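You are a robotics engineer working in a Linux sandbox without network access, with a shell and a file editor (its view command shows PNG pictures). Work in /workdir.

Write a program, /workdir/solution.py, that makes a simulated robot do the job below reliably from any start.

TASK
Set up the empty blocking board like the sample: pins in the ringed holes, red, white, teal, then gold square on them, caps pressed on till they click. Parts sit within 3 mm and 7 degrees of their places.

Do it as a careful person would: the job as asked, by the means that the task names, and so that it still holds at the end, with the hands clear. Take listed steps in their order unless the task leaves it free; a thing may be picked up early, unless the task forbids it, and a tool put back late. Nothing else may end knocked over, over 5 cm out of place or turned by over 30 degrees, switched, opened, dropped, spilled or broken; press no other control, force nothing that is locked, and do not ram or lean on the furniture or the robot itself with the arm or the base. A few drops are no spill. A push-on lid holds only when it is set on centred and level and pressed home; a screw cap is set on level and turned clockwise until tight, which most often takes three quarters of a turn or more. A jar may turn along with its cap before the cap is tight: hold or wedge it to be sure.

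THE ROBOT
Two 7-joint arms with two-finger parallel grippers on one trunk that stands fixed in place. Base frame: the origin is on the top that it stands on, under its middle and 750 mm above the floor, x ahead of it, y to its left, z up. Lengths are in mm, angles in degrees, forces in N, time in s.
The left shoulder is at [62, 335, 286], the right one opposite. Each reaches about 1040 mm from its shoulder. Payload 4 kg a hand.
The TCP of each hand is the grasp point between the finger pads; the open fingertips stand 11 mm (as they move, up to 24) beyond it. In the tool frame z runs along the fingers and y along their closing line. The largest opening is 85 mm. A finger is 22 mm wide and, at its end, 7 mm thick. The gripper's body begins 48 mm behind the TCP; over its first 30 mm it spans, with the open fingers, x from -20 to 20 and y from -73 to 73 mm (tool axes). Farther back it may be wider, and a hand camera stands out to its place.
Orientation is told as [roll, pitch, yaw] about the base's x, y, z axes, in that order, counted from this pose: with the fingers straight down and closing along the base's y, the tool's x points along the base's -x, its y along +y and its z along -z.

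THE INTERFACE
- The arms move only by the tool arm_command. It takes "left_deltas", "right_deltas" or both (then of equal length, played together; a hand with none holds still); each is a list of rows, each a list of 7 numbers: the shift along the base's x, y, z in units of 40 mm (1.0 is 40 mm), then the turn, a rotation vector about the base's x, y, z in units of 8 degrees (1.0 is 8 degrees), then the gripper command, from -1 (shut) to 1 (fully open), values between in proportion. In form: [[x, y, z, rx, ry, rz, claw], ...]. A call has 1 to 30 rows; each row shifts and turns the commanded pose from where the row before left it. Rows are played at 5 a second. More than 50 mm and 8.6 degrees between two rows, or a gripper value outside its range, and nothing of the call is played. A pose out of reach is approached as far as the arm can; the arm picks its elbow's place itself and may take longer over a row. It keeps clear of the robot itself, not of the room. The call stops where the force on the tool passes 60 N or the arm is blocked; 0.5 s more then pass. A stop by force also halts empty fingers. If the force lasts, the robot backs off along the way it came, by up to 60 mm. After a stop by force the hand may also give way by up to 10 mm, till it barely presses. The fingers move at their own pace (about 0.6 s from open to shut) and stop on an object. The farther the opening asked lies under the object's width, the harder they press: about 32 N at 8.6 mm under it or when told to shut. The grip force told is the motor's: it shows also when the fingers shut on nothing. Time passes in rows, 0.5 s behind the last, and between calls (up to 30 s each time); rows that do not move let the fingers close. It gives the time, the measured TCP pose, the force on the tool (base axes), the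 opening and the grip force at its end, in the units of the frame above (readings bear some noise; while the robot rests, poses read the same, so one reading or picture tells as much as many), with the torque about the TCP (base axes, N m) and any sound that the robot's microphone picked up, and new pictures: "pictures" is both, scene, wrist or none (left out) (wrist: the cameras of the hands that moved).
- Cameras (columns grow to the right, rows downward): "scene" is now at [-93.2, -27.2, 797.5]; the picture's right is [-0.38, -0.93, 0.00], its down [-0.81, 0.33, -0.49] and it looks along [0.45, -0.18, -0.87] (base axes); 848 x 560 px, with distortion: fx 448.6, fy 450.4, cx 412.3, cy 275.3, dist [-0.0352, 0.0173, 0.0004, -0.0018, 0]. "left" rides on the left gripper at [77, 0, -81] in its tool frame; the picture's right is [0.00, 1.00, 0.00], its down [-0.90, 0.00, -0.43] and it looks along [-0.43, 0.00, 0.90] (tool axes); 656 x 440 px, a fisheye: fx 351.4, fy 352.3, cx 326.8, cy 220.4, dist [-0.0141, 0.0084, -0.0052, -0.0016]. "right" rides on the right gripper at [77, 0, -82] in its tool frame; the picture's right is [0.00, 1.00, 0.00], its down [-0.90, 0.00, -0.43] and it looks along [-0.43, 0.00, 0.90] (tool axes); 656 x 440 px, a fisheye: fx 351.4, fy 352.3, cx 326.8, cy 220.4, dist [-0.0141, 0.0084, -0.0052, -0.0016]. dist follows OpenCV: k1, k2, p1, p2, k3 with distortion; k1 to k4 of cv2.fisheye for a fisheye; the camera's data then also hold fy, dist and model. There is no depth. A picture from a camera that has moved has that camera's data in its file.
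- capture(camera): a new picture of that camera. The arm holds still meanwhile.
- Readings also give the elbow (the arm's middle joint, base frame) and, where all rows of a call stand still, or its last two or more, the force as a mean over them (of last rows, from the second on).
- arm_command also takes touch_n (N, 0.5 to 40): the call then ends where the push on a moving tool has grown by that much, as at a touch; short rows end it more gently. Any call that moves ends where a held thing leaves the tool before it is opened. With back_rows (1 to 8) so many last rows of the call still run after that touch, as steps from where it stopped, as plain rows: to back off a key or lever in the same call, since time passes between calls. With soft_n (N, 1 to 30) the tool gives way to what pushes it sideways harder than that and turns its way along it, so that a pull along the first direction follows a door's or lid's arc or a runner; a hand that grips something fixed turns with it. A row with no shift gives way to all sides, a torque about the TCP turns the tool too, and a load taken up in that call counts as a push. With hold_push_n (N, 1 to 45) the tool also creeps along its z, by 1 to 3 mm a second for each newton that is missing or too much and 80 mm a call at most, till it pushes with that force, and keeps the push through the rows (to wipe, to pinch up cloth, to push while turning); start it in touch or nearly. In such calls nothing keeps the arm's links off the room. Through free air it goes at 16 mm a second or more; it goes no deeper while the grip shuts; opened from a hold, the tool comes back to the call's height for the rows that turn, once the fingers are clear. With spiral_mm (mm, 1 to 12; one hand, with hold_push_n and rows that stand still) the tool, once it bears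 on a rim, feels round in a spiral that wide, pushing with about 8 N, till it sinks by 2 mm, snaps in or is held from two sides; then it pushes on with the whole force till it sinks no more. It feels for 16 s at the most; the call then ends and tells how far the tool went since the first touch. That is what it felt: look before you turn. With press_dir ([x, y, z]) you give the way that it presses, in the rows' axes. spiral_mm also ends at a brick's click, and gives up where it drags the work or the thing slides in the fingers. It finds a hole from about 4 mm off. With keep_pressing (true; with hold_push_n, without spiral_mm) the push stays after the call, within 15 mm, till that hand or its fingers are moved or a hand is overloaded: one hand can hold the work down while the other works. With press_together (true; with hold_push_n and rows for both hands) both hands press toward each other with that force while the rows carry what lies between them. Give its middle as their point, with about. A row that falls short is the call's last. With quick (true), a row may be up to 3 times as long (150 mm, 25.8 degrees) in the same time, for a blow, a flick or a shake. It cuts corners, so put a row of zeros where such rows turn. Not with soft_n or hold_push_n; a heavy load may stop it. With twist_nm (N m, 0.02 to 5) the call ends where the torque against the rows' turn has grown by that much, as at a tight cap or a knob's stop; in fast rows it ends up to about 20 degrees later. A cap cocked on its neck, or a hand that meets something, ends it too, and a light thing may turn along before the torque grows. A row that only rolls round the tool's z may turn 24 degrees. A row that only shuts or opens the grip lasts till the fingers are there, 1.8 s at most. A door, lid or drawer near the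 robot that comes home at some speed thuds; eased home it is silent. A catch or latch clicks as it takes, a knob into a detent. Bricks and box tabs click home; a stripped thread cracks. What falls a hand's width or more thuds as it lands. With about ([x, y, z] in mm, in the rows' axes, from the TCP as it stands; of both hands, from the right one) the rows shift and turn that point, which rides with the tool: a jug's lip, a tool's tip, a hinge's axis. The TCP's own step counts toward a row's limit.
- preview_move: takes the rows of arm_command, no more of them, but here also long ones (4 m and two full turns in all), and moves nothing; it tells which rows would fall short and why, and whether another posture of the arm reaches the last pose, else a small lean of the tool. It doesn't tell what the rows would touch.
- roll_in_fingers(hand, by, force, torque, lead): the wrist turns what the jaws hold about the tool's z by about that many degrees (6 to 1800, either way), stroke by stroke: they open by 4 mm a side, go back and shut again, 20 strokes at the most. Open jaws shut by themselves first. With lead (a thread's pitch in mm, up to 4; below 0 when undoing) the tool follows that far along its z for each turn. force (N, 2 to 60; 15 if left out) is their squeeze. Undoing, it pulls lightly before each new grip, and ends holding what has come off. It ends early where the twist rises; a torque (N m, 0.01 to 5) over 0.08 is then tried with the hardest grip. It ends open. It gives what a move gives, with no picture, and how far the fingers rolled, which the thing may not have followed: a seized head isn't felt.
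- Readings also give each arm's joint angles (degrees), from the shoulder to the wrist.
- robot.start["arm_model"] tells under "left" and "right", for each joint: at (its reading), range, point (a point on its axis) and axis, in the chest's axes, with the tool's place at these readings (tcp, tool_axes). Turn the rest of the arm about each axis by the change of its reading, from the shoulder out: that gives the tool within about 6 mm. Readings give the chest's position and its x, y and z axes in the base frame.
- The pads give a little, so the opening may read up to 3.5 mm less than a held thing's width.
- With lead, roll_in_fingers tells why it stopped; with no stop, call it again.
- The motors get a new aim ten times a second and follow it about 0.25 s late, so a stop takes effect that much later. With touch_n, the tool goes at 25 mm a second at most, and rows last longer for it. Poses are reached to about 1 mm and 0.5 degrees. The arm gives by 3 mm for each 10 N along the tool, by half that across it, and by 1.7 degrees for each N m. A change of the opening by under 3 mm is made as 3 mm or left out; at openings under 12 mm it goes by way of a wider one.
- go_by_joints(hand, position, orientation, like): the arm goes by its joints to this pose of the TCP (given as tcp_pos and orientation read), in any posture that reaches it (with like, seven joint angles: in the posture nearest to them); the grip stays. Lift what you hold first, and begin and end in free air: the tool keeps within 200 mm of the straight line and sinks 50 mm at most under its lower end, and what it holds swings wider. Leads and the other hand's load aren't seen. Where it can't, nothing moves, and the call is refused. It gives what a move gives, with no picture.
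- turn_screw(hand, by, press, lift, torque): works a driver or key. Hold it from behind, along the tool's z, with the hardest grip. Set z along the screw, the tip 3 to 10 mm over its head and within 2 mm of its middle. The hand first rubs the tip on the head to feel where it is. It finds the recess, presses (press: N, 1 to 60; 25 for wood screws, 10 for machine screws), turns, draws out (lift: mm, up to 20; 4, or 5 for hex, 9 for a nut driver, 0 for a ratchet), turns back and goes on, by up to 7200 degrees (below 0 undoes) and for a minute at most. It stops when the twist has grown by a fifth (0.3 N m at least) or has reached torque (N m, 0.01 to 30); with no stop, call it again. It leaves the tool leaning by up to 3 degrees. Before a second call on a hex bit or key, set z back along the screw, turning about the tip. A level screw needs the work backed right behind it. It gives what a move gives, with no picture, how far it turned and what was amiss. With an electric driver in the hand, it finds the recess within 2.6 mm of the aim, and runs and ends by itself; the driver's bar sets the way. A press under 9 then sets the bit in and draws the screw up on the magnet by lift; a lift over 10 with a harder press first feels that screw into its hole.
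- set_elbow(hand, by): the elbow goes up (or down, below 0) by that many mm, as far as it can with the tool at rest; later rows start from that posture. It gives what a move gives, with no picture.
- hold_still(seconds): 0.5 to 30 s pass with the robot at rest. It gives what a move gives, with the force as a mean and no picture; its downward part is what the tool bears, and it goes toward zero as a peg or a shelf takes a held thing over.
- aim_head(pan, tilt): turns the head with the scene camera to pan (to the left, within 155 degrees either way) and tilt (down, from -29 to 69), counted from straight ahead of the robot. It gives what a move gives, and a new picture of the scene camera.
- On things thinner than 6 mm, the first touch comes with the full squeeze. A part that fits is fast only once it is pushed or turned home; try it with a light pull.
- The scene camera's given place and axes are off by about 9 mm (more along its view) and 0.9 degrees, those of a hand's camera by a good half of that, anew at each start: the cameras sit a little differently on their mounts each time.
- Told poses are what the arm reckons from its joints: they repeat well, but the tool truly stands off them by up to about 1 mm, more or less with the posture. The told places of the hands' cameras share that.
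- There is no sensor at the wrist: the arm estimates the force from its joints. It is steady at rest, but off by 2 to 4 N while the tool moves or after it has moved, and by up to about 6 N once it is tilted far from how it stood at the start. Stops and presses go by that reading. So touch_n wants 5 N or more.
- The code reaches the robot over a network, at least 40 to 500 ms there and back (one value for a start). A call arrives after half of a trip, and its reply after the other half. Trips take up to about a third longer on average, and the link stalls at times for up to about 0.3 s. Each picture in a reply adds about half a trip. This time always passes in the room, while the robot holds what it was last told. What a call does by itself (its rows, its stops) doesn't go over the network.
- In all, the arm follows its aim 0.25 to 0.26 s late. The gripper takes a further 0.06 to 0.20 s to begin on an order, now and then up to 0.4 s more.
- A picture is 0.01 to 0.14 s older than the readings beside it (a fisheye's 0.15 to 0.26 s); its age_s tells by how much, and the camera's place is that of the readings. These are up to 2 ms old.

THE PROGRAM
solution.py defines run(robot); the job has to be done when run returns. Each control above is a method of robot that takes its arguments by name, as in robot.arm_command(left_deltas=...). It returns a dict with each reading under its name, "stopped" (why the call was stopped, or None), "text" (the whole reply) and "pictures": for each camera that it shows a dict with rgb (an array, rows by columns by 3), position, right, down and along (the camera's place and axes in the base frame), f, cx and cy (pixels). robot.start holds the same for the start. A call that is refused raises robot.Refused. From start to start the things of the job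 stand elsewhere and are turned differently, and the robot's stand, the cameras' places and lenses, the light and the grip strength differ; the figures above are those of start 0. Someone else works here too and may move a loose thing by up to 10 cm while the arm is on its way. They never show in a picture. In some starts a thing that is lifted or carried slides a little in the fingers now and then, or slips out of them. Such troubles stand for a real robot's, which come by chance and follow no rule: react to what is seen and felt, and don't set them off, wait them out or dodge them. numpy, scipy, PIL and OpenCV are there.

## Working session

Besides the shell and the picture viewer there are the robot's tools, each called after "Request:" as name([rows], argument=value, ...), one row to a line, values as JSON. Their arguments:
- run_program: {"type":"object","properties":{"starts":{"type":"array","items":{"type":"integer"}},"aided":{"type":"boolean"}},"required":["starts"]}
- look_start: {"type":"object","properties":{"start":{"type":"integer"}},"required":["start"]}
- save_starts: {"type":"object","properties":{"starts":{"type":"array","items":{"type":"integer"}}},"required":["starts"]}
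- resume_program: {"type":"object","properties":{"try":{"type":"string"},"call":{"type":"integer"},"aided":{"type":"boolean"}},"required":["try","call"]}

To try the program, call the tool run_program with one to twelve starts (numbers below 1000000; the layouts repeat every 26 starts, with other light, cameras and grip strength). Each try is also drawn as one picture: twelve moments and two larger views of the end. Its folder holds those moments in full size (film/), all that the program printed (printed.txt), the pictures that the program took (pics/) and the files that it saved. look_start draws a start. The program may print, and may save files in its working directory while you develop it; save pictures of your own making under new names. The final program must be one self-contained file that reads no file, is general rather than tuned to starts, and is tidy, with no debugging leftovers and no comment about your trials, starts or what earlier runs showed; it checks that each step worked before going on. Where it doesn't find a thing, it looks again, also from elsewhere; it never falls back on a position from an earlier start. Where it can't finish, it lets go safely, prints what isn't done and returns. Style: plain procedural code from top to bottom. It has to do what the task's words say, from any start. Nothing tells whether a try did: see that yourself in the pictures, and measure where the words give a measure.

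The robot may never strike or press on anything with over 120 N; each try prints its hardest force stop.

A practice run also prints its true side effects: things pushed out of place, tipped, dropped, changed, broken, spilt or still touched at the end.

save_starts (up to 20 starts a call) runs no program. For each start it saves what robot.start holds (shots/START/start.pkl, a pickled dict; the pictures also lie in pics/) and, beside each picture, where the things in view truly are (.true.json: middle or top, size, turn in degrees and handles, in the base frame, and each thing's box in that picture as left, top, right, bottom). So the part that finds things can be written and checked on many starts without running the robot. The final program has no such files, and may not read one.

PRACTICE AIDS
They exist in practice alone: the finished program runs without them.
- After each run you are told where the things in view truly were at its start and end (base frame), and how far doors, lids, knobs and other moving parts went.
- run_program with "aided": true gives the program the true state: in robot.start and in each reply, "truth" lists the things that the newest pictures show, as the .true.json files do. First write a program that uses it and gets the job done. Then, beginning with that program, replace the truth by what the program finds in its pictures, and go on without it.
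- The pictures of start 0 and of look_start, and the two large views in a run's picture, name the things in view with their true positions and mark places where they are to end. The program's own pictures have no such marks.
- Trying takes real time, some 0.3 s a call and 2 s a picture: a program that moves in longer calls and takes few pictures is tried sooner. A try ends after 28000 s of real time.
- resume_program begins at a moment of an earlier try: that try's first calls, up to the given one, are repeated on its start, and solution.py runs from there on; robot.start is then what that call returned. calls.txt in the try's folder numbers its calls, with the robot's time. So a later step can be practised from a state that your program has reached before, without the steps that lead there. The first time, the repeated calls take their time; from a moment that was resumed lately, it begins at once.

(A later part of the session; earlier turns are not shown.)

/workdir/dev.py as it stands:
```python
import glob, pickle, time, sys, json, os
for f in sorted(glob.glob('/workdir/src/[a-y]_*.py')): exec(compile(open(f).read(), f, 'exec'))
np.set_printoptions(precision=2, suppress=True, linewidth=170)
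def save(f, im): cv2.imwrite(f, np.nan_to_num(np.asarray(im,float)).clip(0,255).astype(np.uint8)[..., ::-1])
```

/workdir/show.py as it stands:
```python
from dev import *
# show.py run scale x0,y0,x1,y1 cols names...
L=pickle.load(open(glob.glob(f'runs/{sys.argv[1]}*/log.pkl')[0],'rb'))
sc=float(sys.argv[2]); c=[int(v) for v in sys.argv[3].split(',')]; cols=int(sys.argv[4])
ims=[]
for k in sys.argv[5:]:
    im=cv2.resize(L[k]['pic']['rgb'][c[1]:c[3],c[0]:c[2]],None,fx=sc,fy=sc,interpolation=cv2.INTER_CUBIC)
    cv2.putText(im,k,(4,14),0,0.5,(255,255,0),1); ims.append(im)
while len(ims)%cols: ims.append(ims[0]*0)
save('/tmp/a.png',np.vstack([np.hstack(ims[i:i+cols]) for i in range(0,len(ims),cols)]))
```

View /tmp/a.png

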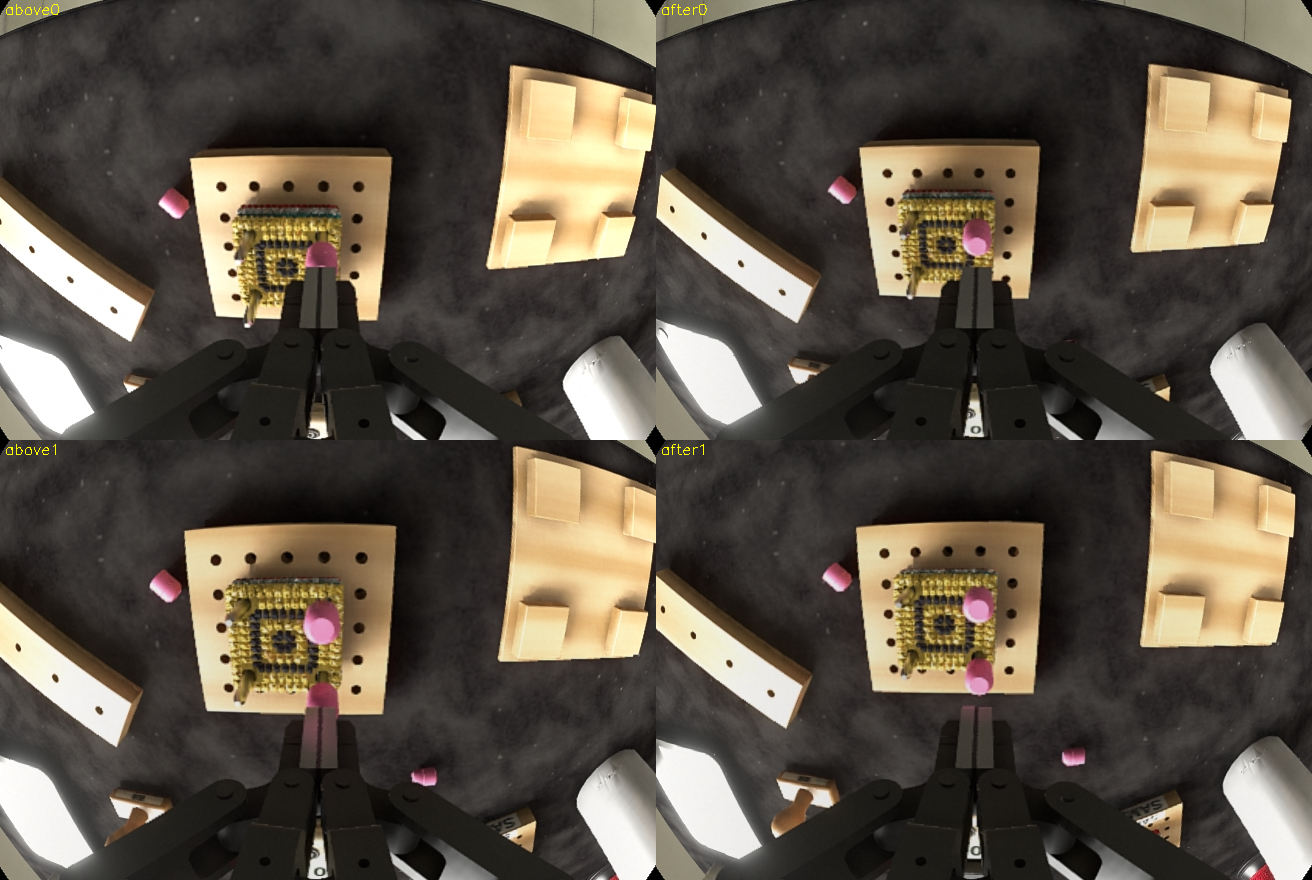

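```bash
cd /workdir && cat > t6.py <<'EOF'
from dev import *
for s in range(26):
    st=pickle.load(open(f'shots/{s}/start.pkl','rb'))
    print(s, st['left_tcp_pos'], st['left_orientation'], st['right_tcp_pos'], st['right_orientation'], st['right_joint angles'], st['chest position'] if 'chest position' in st else '')
print(st.keys()); print(st['arm_model']['right'])
EOF
python3 t6.py; cat summ.py; python3 summ.py | cut -c1-330
```

```text
0 [542.2, 29.8, 336.9] [0.0, 0.1, 0.0] [427.7, -385.7, 320.1] [0.0, 0.0, 0.0] [51.3, 22.1, 84.4, 95.9, -22.2, 82.5, -144.2] [0.1, 0.0, 285.9]
1 [538.5, 67.4, 346.5] [0.0, -0.1, -0.1] [415.4, -350.2, 332.4] [-0.2, 0.0, 0.0] [113.7, -33.7, 80.5, 96.5, 33.4, 89.9, 144.8] [-0.1, -0.1, 285.7]
2 [542.8, 25.9, 346.2] [0.0, 0.0, 0.0] [342.8, -306.1, 352.1] [0.0, 0.0, 0.0] [106.6, -32.3, 62.7, 103.2, 28.4, 92.6, 133.4] [-0.0, -0.0, 285.9]
3 [457.7, 47.5, 248.5] [0.0, 0.1, 0.0] [431.1, -330.3, 255.6] [-0.1, 0.0, 0.0] [-52.9, 37.6, -86.3, 101.5, 38.5, 78.8, 138.7] [0.1, -0.0, 285.9]
4 [541.8, 33.5, 335.9] [0.1, 0.1, 0.1] [445.3, -441.2, 254.4] [0.0, 0.0, 0.0] [28.8, 23.4, 63.5, 99.7, -22.1, 70.8, -139.8] [0.1, 0.1, 285.9]
5 [537.8, 78.7, 351.7] [0.0, 0.0, 0.0] [411.2, -355.1, 269.4] [0.0, 0.0, 0.0] [58.9, 26.5, 90.1, 106.1, -27.4, 75.7, -141.5] [-0.1, 0.1, 286.0]
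6 [369.4, 72.8, 353.5] [0.0, 0.0, 0.0] [463.9, -432.8, 317.7] [0.0, 0.0, 0.0] [34.0, 26.3, 74.3, 88.5, -25.4, 84.4, -138.8] [-0.2, 0.0, 285.8]
7 [540.2, 55.6, 298.1] [0.0, 0.0, -0.1] [421.5, -343.0, 280.5] [0.0, 0.0, -0.1] [-56.9, 40.6, -95.0, 99.9, 40.6, 85.7, 136.6] [0.0, -0.1, 285.8]
8 [541.2, -49.9, 322.4] [0.0, -0.1, -0.1] [437.5, -612.2, 263.0] [0.0, -0.2, 0.0] [-25.6, 24.3, 17.2, 84.4, -7.4, 72.2, -136.4] [-0.0, 0.0, 285.8]
9 [541.1, 49.3, 306.0] [0.0, -0.1, -0.2] [482.5, -460.9, 321.1] [-0.1, -0.1, 0.1] [21.2, 24.8, 59.6, 83.1, -21.4, 83.9, -141.7] [0.0, 0.0, 285.7]
10 [367.7, 75.8, 320.0] [0.1, 0.0, -0.1] [495.5, -323.4, 306.4] [0.0, -0.1, -0.1] [-40.5, 33.5, -70.9, 83.6, 31.6, 85.0, 149.9] [0.2, 0.0, 285.8]
11 [543.0, -21.7, 333.2] [0.0, 0.0, 0.0] [416.7, -555.1, 340.4] [0.0, 0.0, 0.0] [-9.8, 16.0, 30.9, 83.3, -8.2, 82.9, -139.3] [0.1, 0.1, 285.8]
12 [543.5, 4.7, 338.0] [0.0, -0.1, -0.1] [345.2, -303.2, 349.5] [0.0, -0.1, 0.1] [107.5, -32.2, 63.6, 103.4, 28.6, 92.0, 133.2] [-0.0, -0.0, 285.8]
13 [542.1, 37.9, 328.2] [0.0, 0.0, 0.0] [437.5, -322.9, 256.7] [0.0, -0.1, -0.1] [-51.0, 38.4, -86.3, 100.4, 39.2, 79.5, 137.3] [-0.0, -0.0, 285.7]
14 [543.3, -6.0, 332.6] [-0.1, 0.0, 0.0] [475.6, -410.6, 252.3] [0.0, 0.0, -0.1] [32.8, 28.4, 66.3, 96.0, -27.0, 73.6, -141.3] [0.1, -0.0, 285.7]
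15 [543.3, 23.3, 312.6] [0.0, 0.0, 0.0] [419.4, -465.4, 334.8] [0.0, 0.0, 0.0] [27.7, 15.2, 63.4, 91.4, -13.7, 81.9, -143.1] [0.1, 0.0, 286.0]
16 [543.3, -13.1, 298.2] [0.0, 0.0, 0.1] [439.1, -493.5, 265.1] [0.0, -0.1, 0.0] [8.2, 19.2, 43.1, 95.9, -13.9, 70.3, -142.0] [-0.2, -0.1, 285.9]
17 [543.5, 0.6, 294.1] [0.0, 0.0, 0.1] [424.6, -460.8, 317.5] [0.0, 0.1, -0.1] [28.2, 16.8, 63.8, 93.5, -15.3, 79.4, -142.5] [-0.1, 0.0, 286.0]
18 [543.1, 22.6, 304.7] [0.0, 0.0, 0.0] [421.8, -463.9, 354.0] [0.0, -0.1, 0.0] [27.8, 14.8, 63.4, 88.2, -13.3, 85.2, -144.0] [0.2, -0.1, 285.8]
19 [543.7, -2.6, 348.4] [0.0, 0.0, 0.0] [427.9, -458.3, 329.2] [-0.1, -0.1, 0.0] [28.7, 16.7, 64.1, 91.4, -15.1, 81.3, -143.2] [-0.0, 0.1, 285.9]
20 [542.8, 8.0, 305.2] [0.0, 0.0, 0.0] [425.8, -338.5, 256.9] [0.0, -0.1, -0.1] [-55.3, 36.9, -87.0, 102.3, 37.8, 78.4, 140.1] [0.1, 0.1, 285.8]
21 [542.9, 21.5, 335.0] [0.0, 0.0, 0.0] [350.2, -298.5, 347.4] [0.1, 0.0, -0.1] [109.1, -32.0, 65.1, 103.0, 28.6, 91.4, 133.0] [-0.0, -0.0, 285.7]
22 [452.3, 77.8, 330.3] [0.1, 0.0, -0.2] [397.3, -418.8, 296.7] [0.0, 0.0, 0.0] [51.2, 23.7, 92.2, 102.9, -24.2, 79.0, -133.9] [-0.1, 0.1, 285.9]
23 [541.4, 44.6, 280.5] [0.2, 0.1, 0.0] [420.7, -455.9, 341.0] [0.0, -0.1, 0.0] [34.7, 17.6, 73.0, 91.0, -16.9, 83.9, -140.6] [0.1, 0.2, 285.7]
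24 [542.2, -35.4, 295.7] [0.0, 0.0, 0.0] [497.0, -412.3, 342.7] [0.0, 0.1, 0.0] [31.7, 28.8, 71.1, 79.3, -27.0, 90.6, -143.3] [-0.0, 0.0, 285.9]
25 [542.4, 41.8, 281.4] [0.1, 0.0, 0.0] [481.1, -419.9, 254.1] [-0.1, -0.1, 0.1] [30.9, 29.2, 65.9, 94.5, -27.5, 74.4, -140.0] [0.1, 0.1, 285.8]
dict_keys(['stopped', 'text', 'time_s', 'left_tcp_pos', 'left_orientation', 'left_force', 'left_wrist_torque', 'left_gripper_width', 'left_grasp_force', 'left_joint angles', 'left_elbow', 'right_tcp_pos', 'right_orientation', 'right_force', 'right_wrist_torque', 'right_gripper_width', 'right_grasp_force', 'right_joint angles', 'right_elbow', 'chest position', 'chest axes', 'head pan, tilt', 'pictures', 'arm_model'])
{'at': [30.88, 29.17, 65.91, 94.5, -27.49, 74.42, -140.0], 'range': [[-175.0, 175.0], [-126.0, 126.0], [-175.0, 175.0], [2.0, 145.0], [-175.0, 175.0], [-117.0, 117.0], [-175.0, 175.0]], 'point': [[60.0, -330.0, -128.3], [62.8, -334.6, 0.0], [154.0, -287.5, 183.7], [245.1, -230.0, 364.6], [402.2, -354.0, 306.1], [480.6, -419.4, 277.8], [480.9, -419.5, 110.4]], 'axis': [[0.0, 0.0, 1.0], [-0.5132, 0.8582, 0.0], [-0.4183, -0.2502, -0.8732], [0.4747, 0.7594, -0.445], [-0.7392, 0.6184, 0.2669], [0.6416, 0.767, -0.0002], [-0.0012, 0.0013, 1.0]], 'slides': [False, False, False, False, False, False, False], 'tcp': [481.1, -419.7, -31.7], 'tool_axes': [[-1.0, -0.0015, -0.0012], [-0.0015, 1.0, -0.0013], [0.0012, -0.0013, -1.0]]}
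import json,pickle,sys
for i in range(26):
    th={}
    for c in ['scene','left','right']:
        d=json.load(open(f'shots/{i}/pics/000_{c}.true.json'))
        for t in d['things']:
            th[(t['name'],tuple(t['centre']))]=t
    s=pickle.load(open(f'shots/{i}/start.pkl','rb'))
    out=[]
    by={}
    for (n,c),t in th.items(): by.setdefault(n,[]).append(t)
    f=lambda t:'(%d,%d,%d y%d)'%(*t['centre'],t.get('yaw',999))
    print(i,'chest',s['chest position'],'L',[round(v) for v in s['left_tcp_pos']],'R',[round(v) for v in s['right_tcp_pos']], 'n pin/sq/cap',[len(by.get(k,[])) for k in ['blocking pin','granny square','pin cap']])
    print('   ',' '.join(n+':'+''.join(f(t)+('' if n!='pin cap' else 't%d'%t.get('tilt',-1)) for t in v) for n,v in by.items() if n not in('blocking pin','granny square')))
0 chest [0.1, 0.0, 285.9] L [542, 30, 337] R [428, -386, 320] n pin/sq/cap [4, 4, 4]
    blocking board:(412,-201,11 y-132) pin cap:(510,-177,7 y-140)t90(272,-143,7 y-117)t90(255,-189,7 y52)t90(501,-289,7 y95)t90 pin rack:(531,-36,10 y13) drying stand:(308,-383,8 y50) rubber stamp:(382,28,39 y45)
1 chest [-0.1, -0.1, 285.7] L [538, 67, 346] R [415, -350, 332] n pin/sq/cap [4, 4, 4]
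    blocking board:(401,-162,11 y23) pin cap:(447,-299,7 y66)t90(436,-17,7 y-99)t90(672,66,7 y-5)t90(702,-29,7 y-80)t90 drying stand:(294,-370,8 y60) pin rack:(564,-33,10 y31) kitchen scale tare button:(559,197,19 y999)
2 chest [-0.0, -0.0, 285.9] L [543, 26, 346] R [343, -306, 352] n pin/sq/cap [4, 4, 4]
    blocking board:(466,-252,11 y24) pin cap:(392,-170,7 y105)t90(332,-114,7 y150)t90(587,-78,7 y-94)t90(610,-128,7 y-118)t90 pin rack:(532,-26,10 y30) drying stand:(297,-342,8 y63) rubber stamp:(382,28,39 y45)
3 chest [0.1, -0.0, 285.9] L [458, 48, 248] R [431, -330, 256] n pin/sq/cap [4, 4, 4]
    blocking board:(385,-194,11 y-42) pin cap:(414,80,7 y-179)t90(709,74,7 y86)t90(284,-32,7 y40)t90(418,-93,7 y-55)t90 rubber stamp:(382,28,39 y45) pin rack:(574,-39,10 y61) kitchen scale tare button:(559,197,19 y999)
4 chest [0.1, 0.1, 285.9] L [542, 34, 336] R [445, -441, 254] n pin/sq/cap [4, 4, 4]
    blocking board:(424,-184,11 y90) pin cap:(423,-37,7 y-92)t90(348,-61,7 y-72)t90(451,-304,7 y133)t90(537,-254,7 y-92)t90 drying stand:(254,-340,8 y61) rubber stamp:(382,28,39 y45) pin rack:(597,-81,10 y30)
5 chest [-0.1, 0.1, 286.0] L [538, 79, 352] R [411, -355, 269] n pin/sq/cap [4, 4, 4]
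    blocking board:(365,-173,11 y-84) pin cap:(733,20,7 y-78)t90(634,33,7 y9)t90(524,86,7 y10)t90(674,1,7 y139)t90 drying stand:(237,-359,8 y56) kitchen scale tare button:(559,197,19 y999) rubber stamp:(382,28,39 y45)
6 chest [-0.2, 0.0, 285.8] L [369, 73, 354] R [464, -433, 318] n pin/sq/cap [4, 4, 4]
    blocking board:(435,-237,11 y-78) pin cap:(314,-53,7 y-49)t90(331,-161,7 y-117)t90(354,-29,7 y131)t90(626,-4,7 y-13)t90 rubber stamp:(382,28,39 y45) index card:(290,120,0 y135) zero key:(260,-72,25 y999)
7 chest [0.0, -0.1, 285.8] L [540, 56, 298] R [422, -343, 280] n pin/sq/cap [4, 4, 4]
    blocking board:(395,-221,11 y-17) pin cap:(479,-151,7 y82)t90(615,-161,7 y171)t90(657,-84,7 y-119)t90(529,-86,7 y-62)t90 pin rack:(513,1,10 y49) kitchen scale tare button:(559,197,19 y999) rubber stamp:(382,28,39 y45)
8 chest [-0.0, 0.0, 285.8] L [541, -50, 322] R [438, -612, 263] n pin/sq/cap [4, 4, 4]
    blocking board:(356,-164,11 y48) pin cap:(418,-348,7 y-80)t90(626,-169,7 y-130)t90(630,-1,7 y-54)t90(471,-256,7 y46)t90 pin rack:(504,-50,10 y39) rubber stamp:(382,28,39 y45) kitchen scale tare button:(559,197,19 y999)
9 chest [0.0, 0.0, 285.7] L [541, 49, 306] R [482, -461, 321] n pin/sq/cap [4, 4, 4]
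    blocking board:(356,-158,11 y96) pin cap:(602,-160,7 y3)t90(655,103,7 y122)t90(462,60,7 y-82)t90(438,-236,7 y-34)t90 pin rack:(551,-8,10 y49) rubber stamp:(382,28,39 y45) kitchen scale tare button:(559,197,19 y999)
10 chest [0.2, 0.0, 285.8] L [368, 76, 320] R [496, -323, 306] n pin/sq/cap [4, 4, 4]
    blocking board:(406,-210,11 y136) pin cap:(482,46,7 y58)t90(634,-25,7 y60)t90(468,-148,7 y-81)t90(671,62,7 y-14)t90 rubber stamp:(382,28,39 y45) index card:(290,120,0 y135) zero key:(260,-72,25 y999)
11 chest [0.1, 0.1, 285.8] L [543, -22, 333] R [417, -555, 340] n pin/sq/cap [4, 4, 4]
    blocking board:(449,-255,11 y65) pin cap:(232,-176,7 y-85)t90(643,91,7 y146)t90(340,-154,7 y-55)t90(557,-226,7 y130)t90 pin rack:(533,-57,10 y50) rubber stamp:(382,28,39 y45) kitchen scale tare button:(559,197,19 y999)
12 chest [-0.0, -0.0, 285.8] L [544, 5, 338] R [345, -303, 350] n pin/sq/cap [4, 4, 4]
    blocking board:(356,-184,11 y158) pin cap:(457,-266,7 y-95)t90(597,-195,7 y-72)t90(365,-54,7 y-169)t90(447,69,7 y-38)t90 pin rack:(549,-56,10 y43) rubber stamp:(382,28,39 y45) drying stand:(256,-340,8 y42)
13 chest [-0.0, -0.0, 285.7] L [542, 38, 328] R [438, -323, 257] n pin/sq/cap [4, 4, 4]
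    blocking board:(444,-227,11 y-41) pin cap:(584,-105,7 y105)t90(355,-166,7 y66)t90(709,19,7 y0)t90(612,-60,7 y-166)t90 drying stand:(267,-316,8 y74) pin rack:(514,-1,10 y35) rubber stamp:(382,28,39 y45)
14 chest [0.1, -0.0, 285.7] L [543, -6, 333] R [476, -411, 252] n pin/sq/cap [4, 4, 4]
    blocking board:(387,-139,11 y-47) pin cap:(573,-74,7 y-174)t90(514,-140,7 y-107)t90(552,-164,7 y-107)t90(431,-259,7 y-36)t90 pin rack:(525,22,10 y41) drying stand:(250,-356,8 y49) rubber stamp:(382,28,39 y45)
15 chest [0.1, 0.0, 286.0] L [543, 23, 313] R [419, -465, 335] n pin/sq/cap [4, 4, 4]
    blocking board:(394,-153,11 y-18) pin cap:(439,-306,7 y107)t90(444,-17,7 y9)t90(639,-71,7 y-3)t90(498,-114,7 y1)t90 pin rack:(582,-22,10 y49) rubber stamp:(382,28,39 y45) kitchen scale tare button:(559,197,19 y999)
16 chest [-0.2, -0.1, 285.9] L [543, -13, 298] R [439, -494, 265] n pin/sq/cap [4, 4, 4]
    blocking board:(504,-214,11 y24) pin cap:(726,-58,7 y171)t90(636,-37,7 y-5)t90(617,-158,7 y92)t90(405,-266,7 y76)t90 pin rack:(532,-19,10 y45) rubber stamp:(382,28,39 y45) drying stand:(315,-348,8 y30)
17 chest [-0.1, 0.0, 286.0] L [544, 1, 294] R [425, -461, 318] n pin/sq/cap [4, 4, 4]
    blocking board:(369,-174,11 y52) pin cap:(625,-144,7 y96)t90(428,-280,7 y-170)t90(481,-267,7 y174)t90(462,-137,7 y89)t90 pin rack:(557,-23,10 y16) rubber stamp:(382,28,39 y45) kitchen scale tare button:(559,197,19 y999)
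18 chest [0.2, -0.1, 285.8] L [543, 23, 305] R [422, -464, 354] n pin/sq/cap [4, 4, 4]
    blocking board:(430,-234,11 y-97) pin cap:(601,-164,7 y110)t90(647,95,7 y149)t90(578,-205,7 y-106)t90(398,93,7 y-116)t90 pin rack:(553,-64,10 y78) rubber stamp:(382,28,39 y45) kitchen scale tare button:(559,197,19 y999)
19 chest [-0.0, 0.1, 285.9] L [544, -3, 348] R [428, -458, 329] n pin/sq/cap [4, 4, 4]
    blocking board:(441,-250,11 y139) pin cap:(369,-85,7 y-32)t90(590,-171,7 y-40)t90(465,25,7 y178)t90(478,-157,7 y-131)t90 pin rack:(546,-53,10 y82) rubber stamp:(382,28,39 y45) kitchen scale tare button:(559,197,19 y999)
20 chest [0.1, 0.1, 285.8] L [543, 8, 305] R [426, -338, 257] n pin/sq/cap [4, 4, 4]
    blocking board:(371,-150,11 y57) pin cap:(318,-32,7 y7)t90(610,-172,7 y-85)t90(463,-252,7 y36)t90(518,-203,7 y94)t90 drying stand:(284,-377,8 y80) pin rack:(547,-78,10 y34) rubber stamp:(382,28,39 y45)
21 chest [-0.0, -0.0, 285.7] L [543, 22, 335] R [350, -298, 347] n pin/sq/cap [4, 4, 4]
    blocking board:(381,-189,11 y-162) pin cap:(505,-214,7 y-19)t90(387,-397,7 y-98)t90(444,72,7 y-126)t90(709,-75,7 y114)t90 pin rack:(565,-49,10 y59) rubber stamp:(382,28,39 y45) drying stand:(252,-331,8 y39)
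22 chest [-0.1, 0.1, 285.9] L [452, 78, 330] R [397, -419, 297] n pin/sq/cap [4, 4, 4]
    blocking board:(396,-236,11 y141) pin cap:(470,-121,7 y-151)t90(282,-123,7 y151)t90(644,-96,7 y47)t90(714,-6,7 y69)t90 rubber stamp:(382,28,39 y45) drying stand:(245,-360,8 y64) kitchen scale:(460,219,9 y45)
23 chest [0.1, 0.2, 285.7] L [541, 45, 280] R [421, -456, 341] n pin/sq/cap [4, 4, 4]
    blocking board:(415,-233,11 y114) pin cap:(642,-77,7 y-130)t90(659,-24,7 y-139)t90(516,-180,7 y-66)t90(589,-190,7 y5)t90 pin rack:(509,-44,10 y51) rubber stamp:(382,28,39 y45) kitchen scale tare button:(559,197,19 y999)
24 chest [-0.0, 0.0, 285.9] L [542, -35, 296] R [497, -412, 343] n pin/sq/cap [4, 4, 4]
    blocking board:(407,-200,11 y147) pin cap:(529,-109,7 y-19)t90(234,-187,7 y159)t90(612,5,7 y8)t90(304,-103,7 y33)t90 pin rack:(494,-40,10 y45) rubber stamp:(382,28,39 y45) kitchen scale tare button:(559,197,19 y999)
25 chest [0.1, 0.1, 285.8] L [542, 42, 281] R [481, -420, 254] n pin/sq/cap [4, 4, 4]
    blocking board:(372,-162,11 y55) pin cap:(471,-227,7 y77)t90(250,-212,7 y-41)t90(430,-44,7 y-167)t90(586,72,7 y-32)t90 pin rack:(546,-81,10 y31) drying stand:(320,-370,8 y42) rubber stamp:(382,28,39 y45)
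```

```bash
cd /workdir && python3 show.py 005 2.5 250,150,410,310 4 held0 held1 held2 held3 hover0 hover1 hover2 hover3 && cp /tmp/a.png /tmp/b.png && python3 show.py 009 2 220,130,440,330 3 hover0 hover1 hover2 in0 in1 in2; df -h . | tail -1; ls runs/009_start0 runs/009_start0/pics | head -30; cat runs/009_start0/pics/$(ls runs/009_start0/pics | grep json | head -1)
```

```text
/dev/vda        252G  1.7G   80G   3% /
runs/009_start0:
calls.txt
film
film.png
log.pkl
pics
printed.txt
solution.py

runs/009_start0/pics:
196_right.json
196_right.png
205_right.json
205_right.png
208_right.json
208_right.png
212_right.json
212_right.png
218_right.json
218_right.png
221_right.json
221_right.png
232_right.json
232_right.png
235_right.json
235_right.png
238_right.json
238_right.png
241_right.json
241_right.png
{"position": [433.4, -218.7, 217.2], "right": [-0.6678, -0.7443, 0.0055], "down": [-0.742, 0.6652, -0.0827], "along": [0.0578, -0.0593, -0.9966], "f": 351.4, "cx": 326.8, "cy": 220.4, "fy": 352.3, "dist": [-0.0141, 0.0084, -0.0052, -0.0016], "model": "fisheye", "age_s": 0.213}
```

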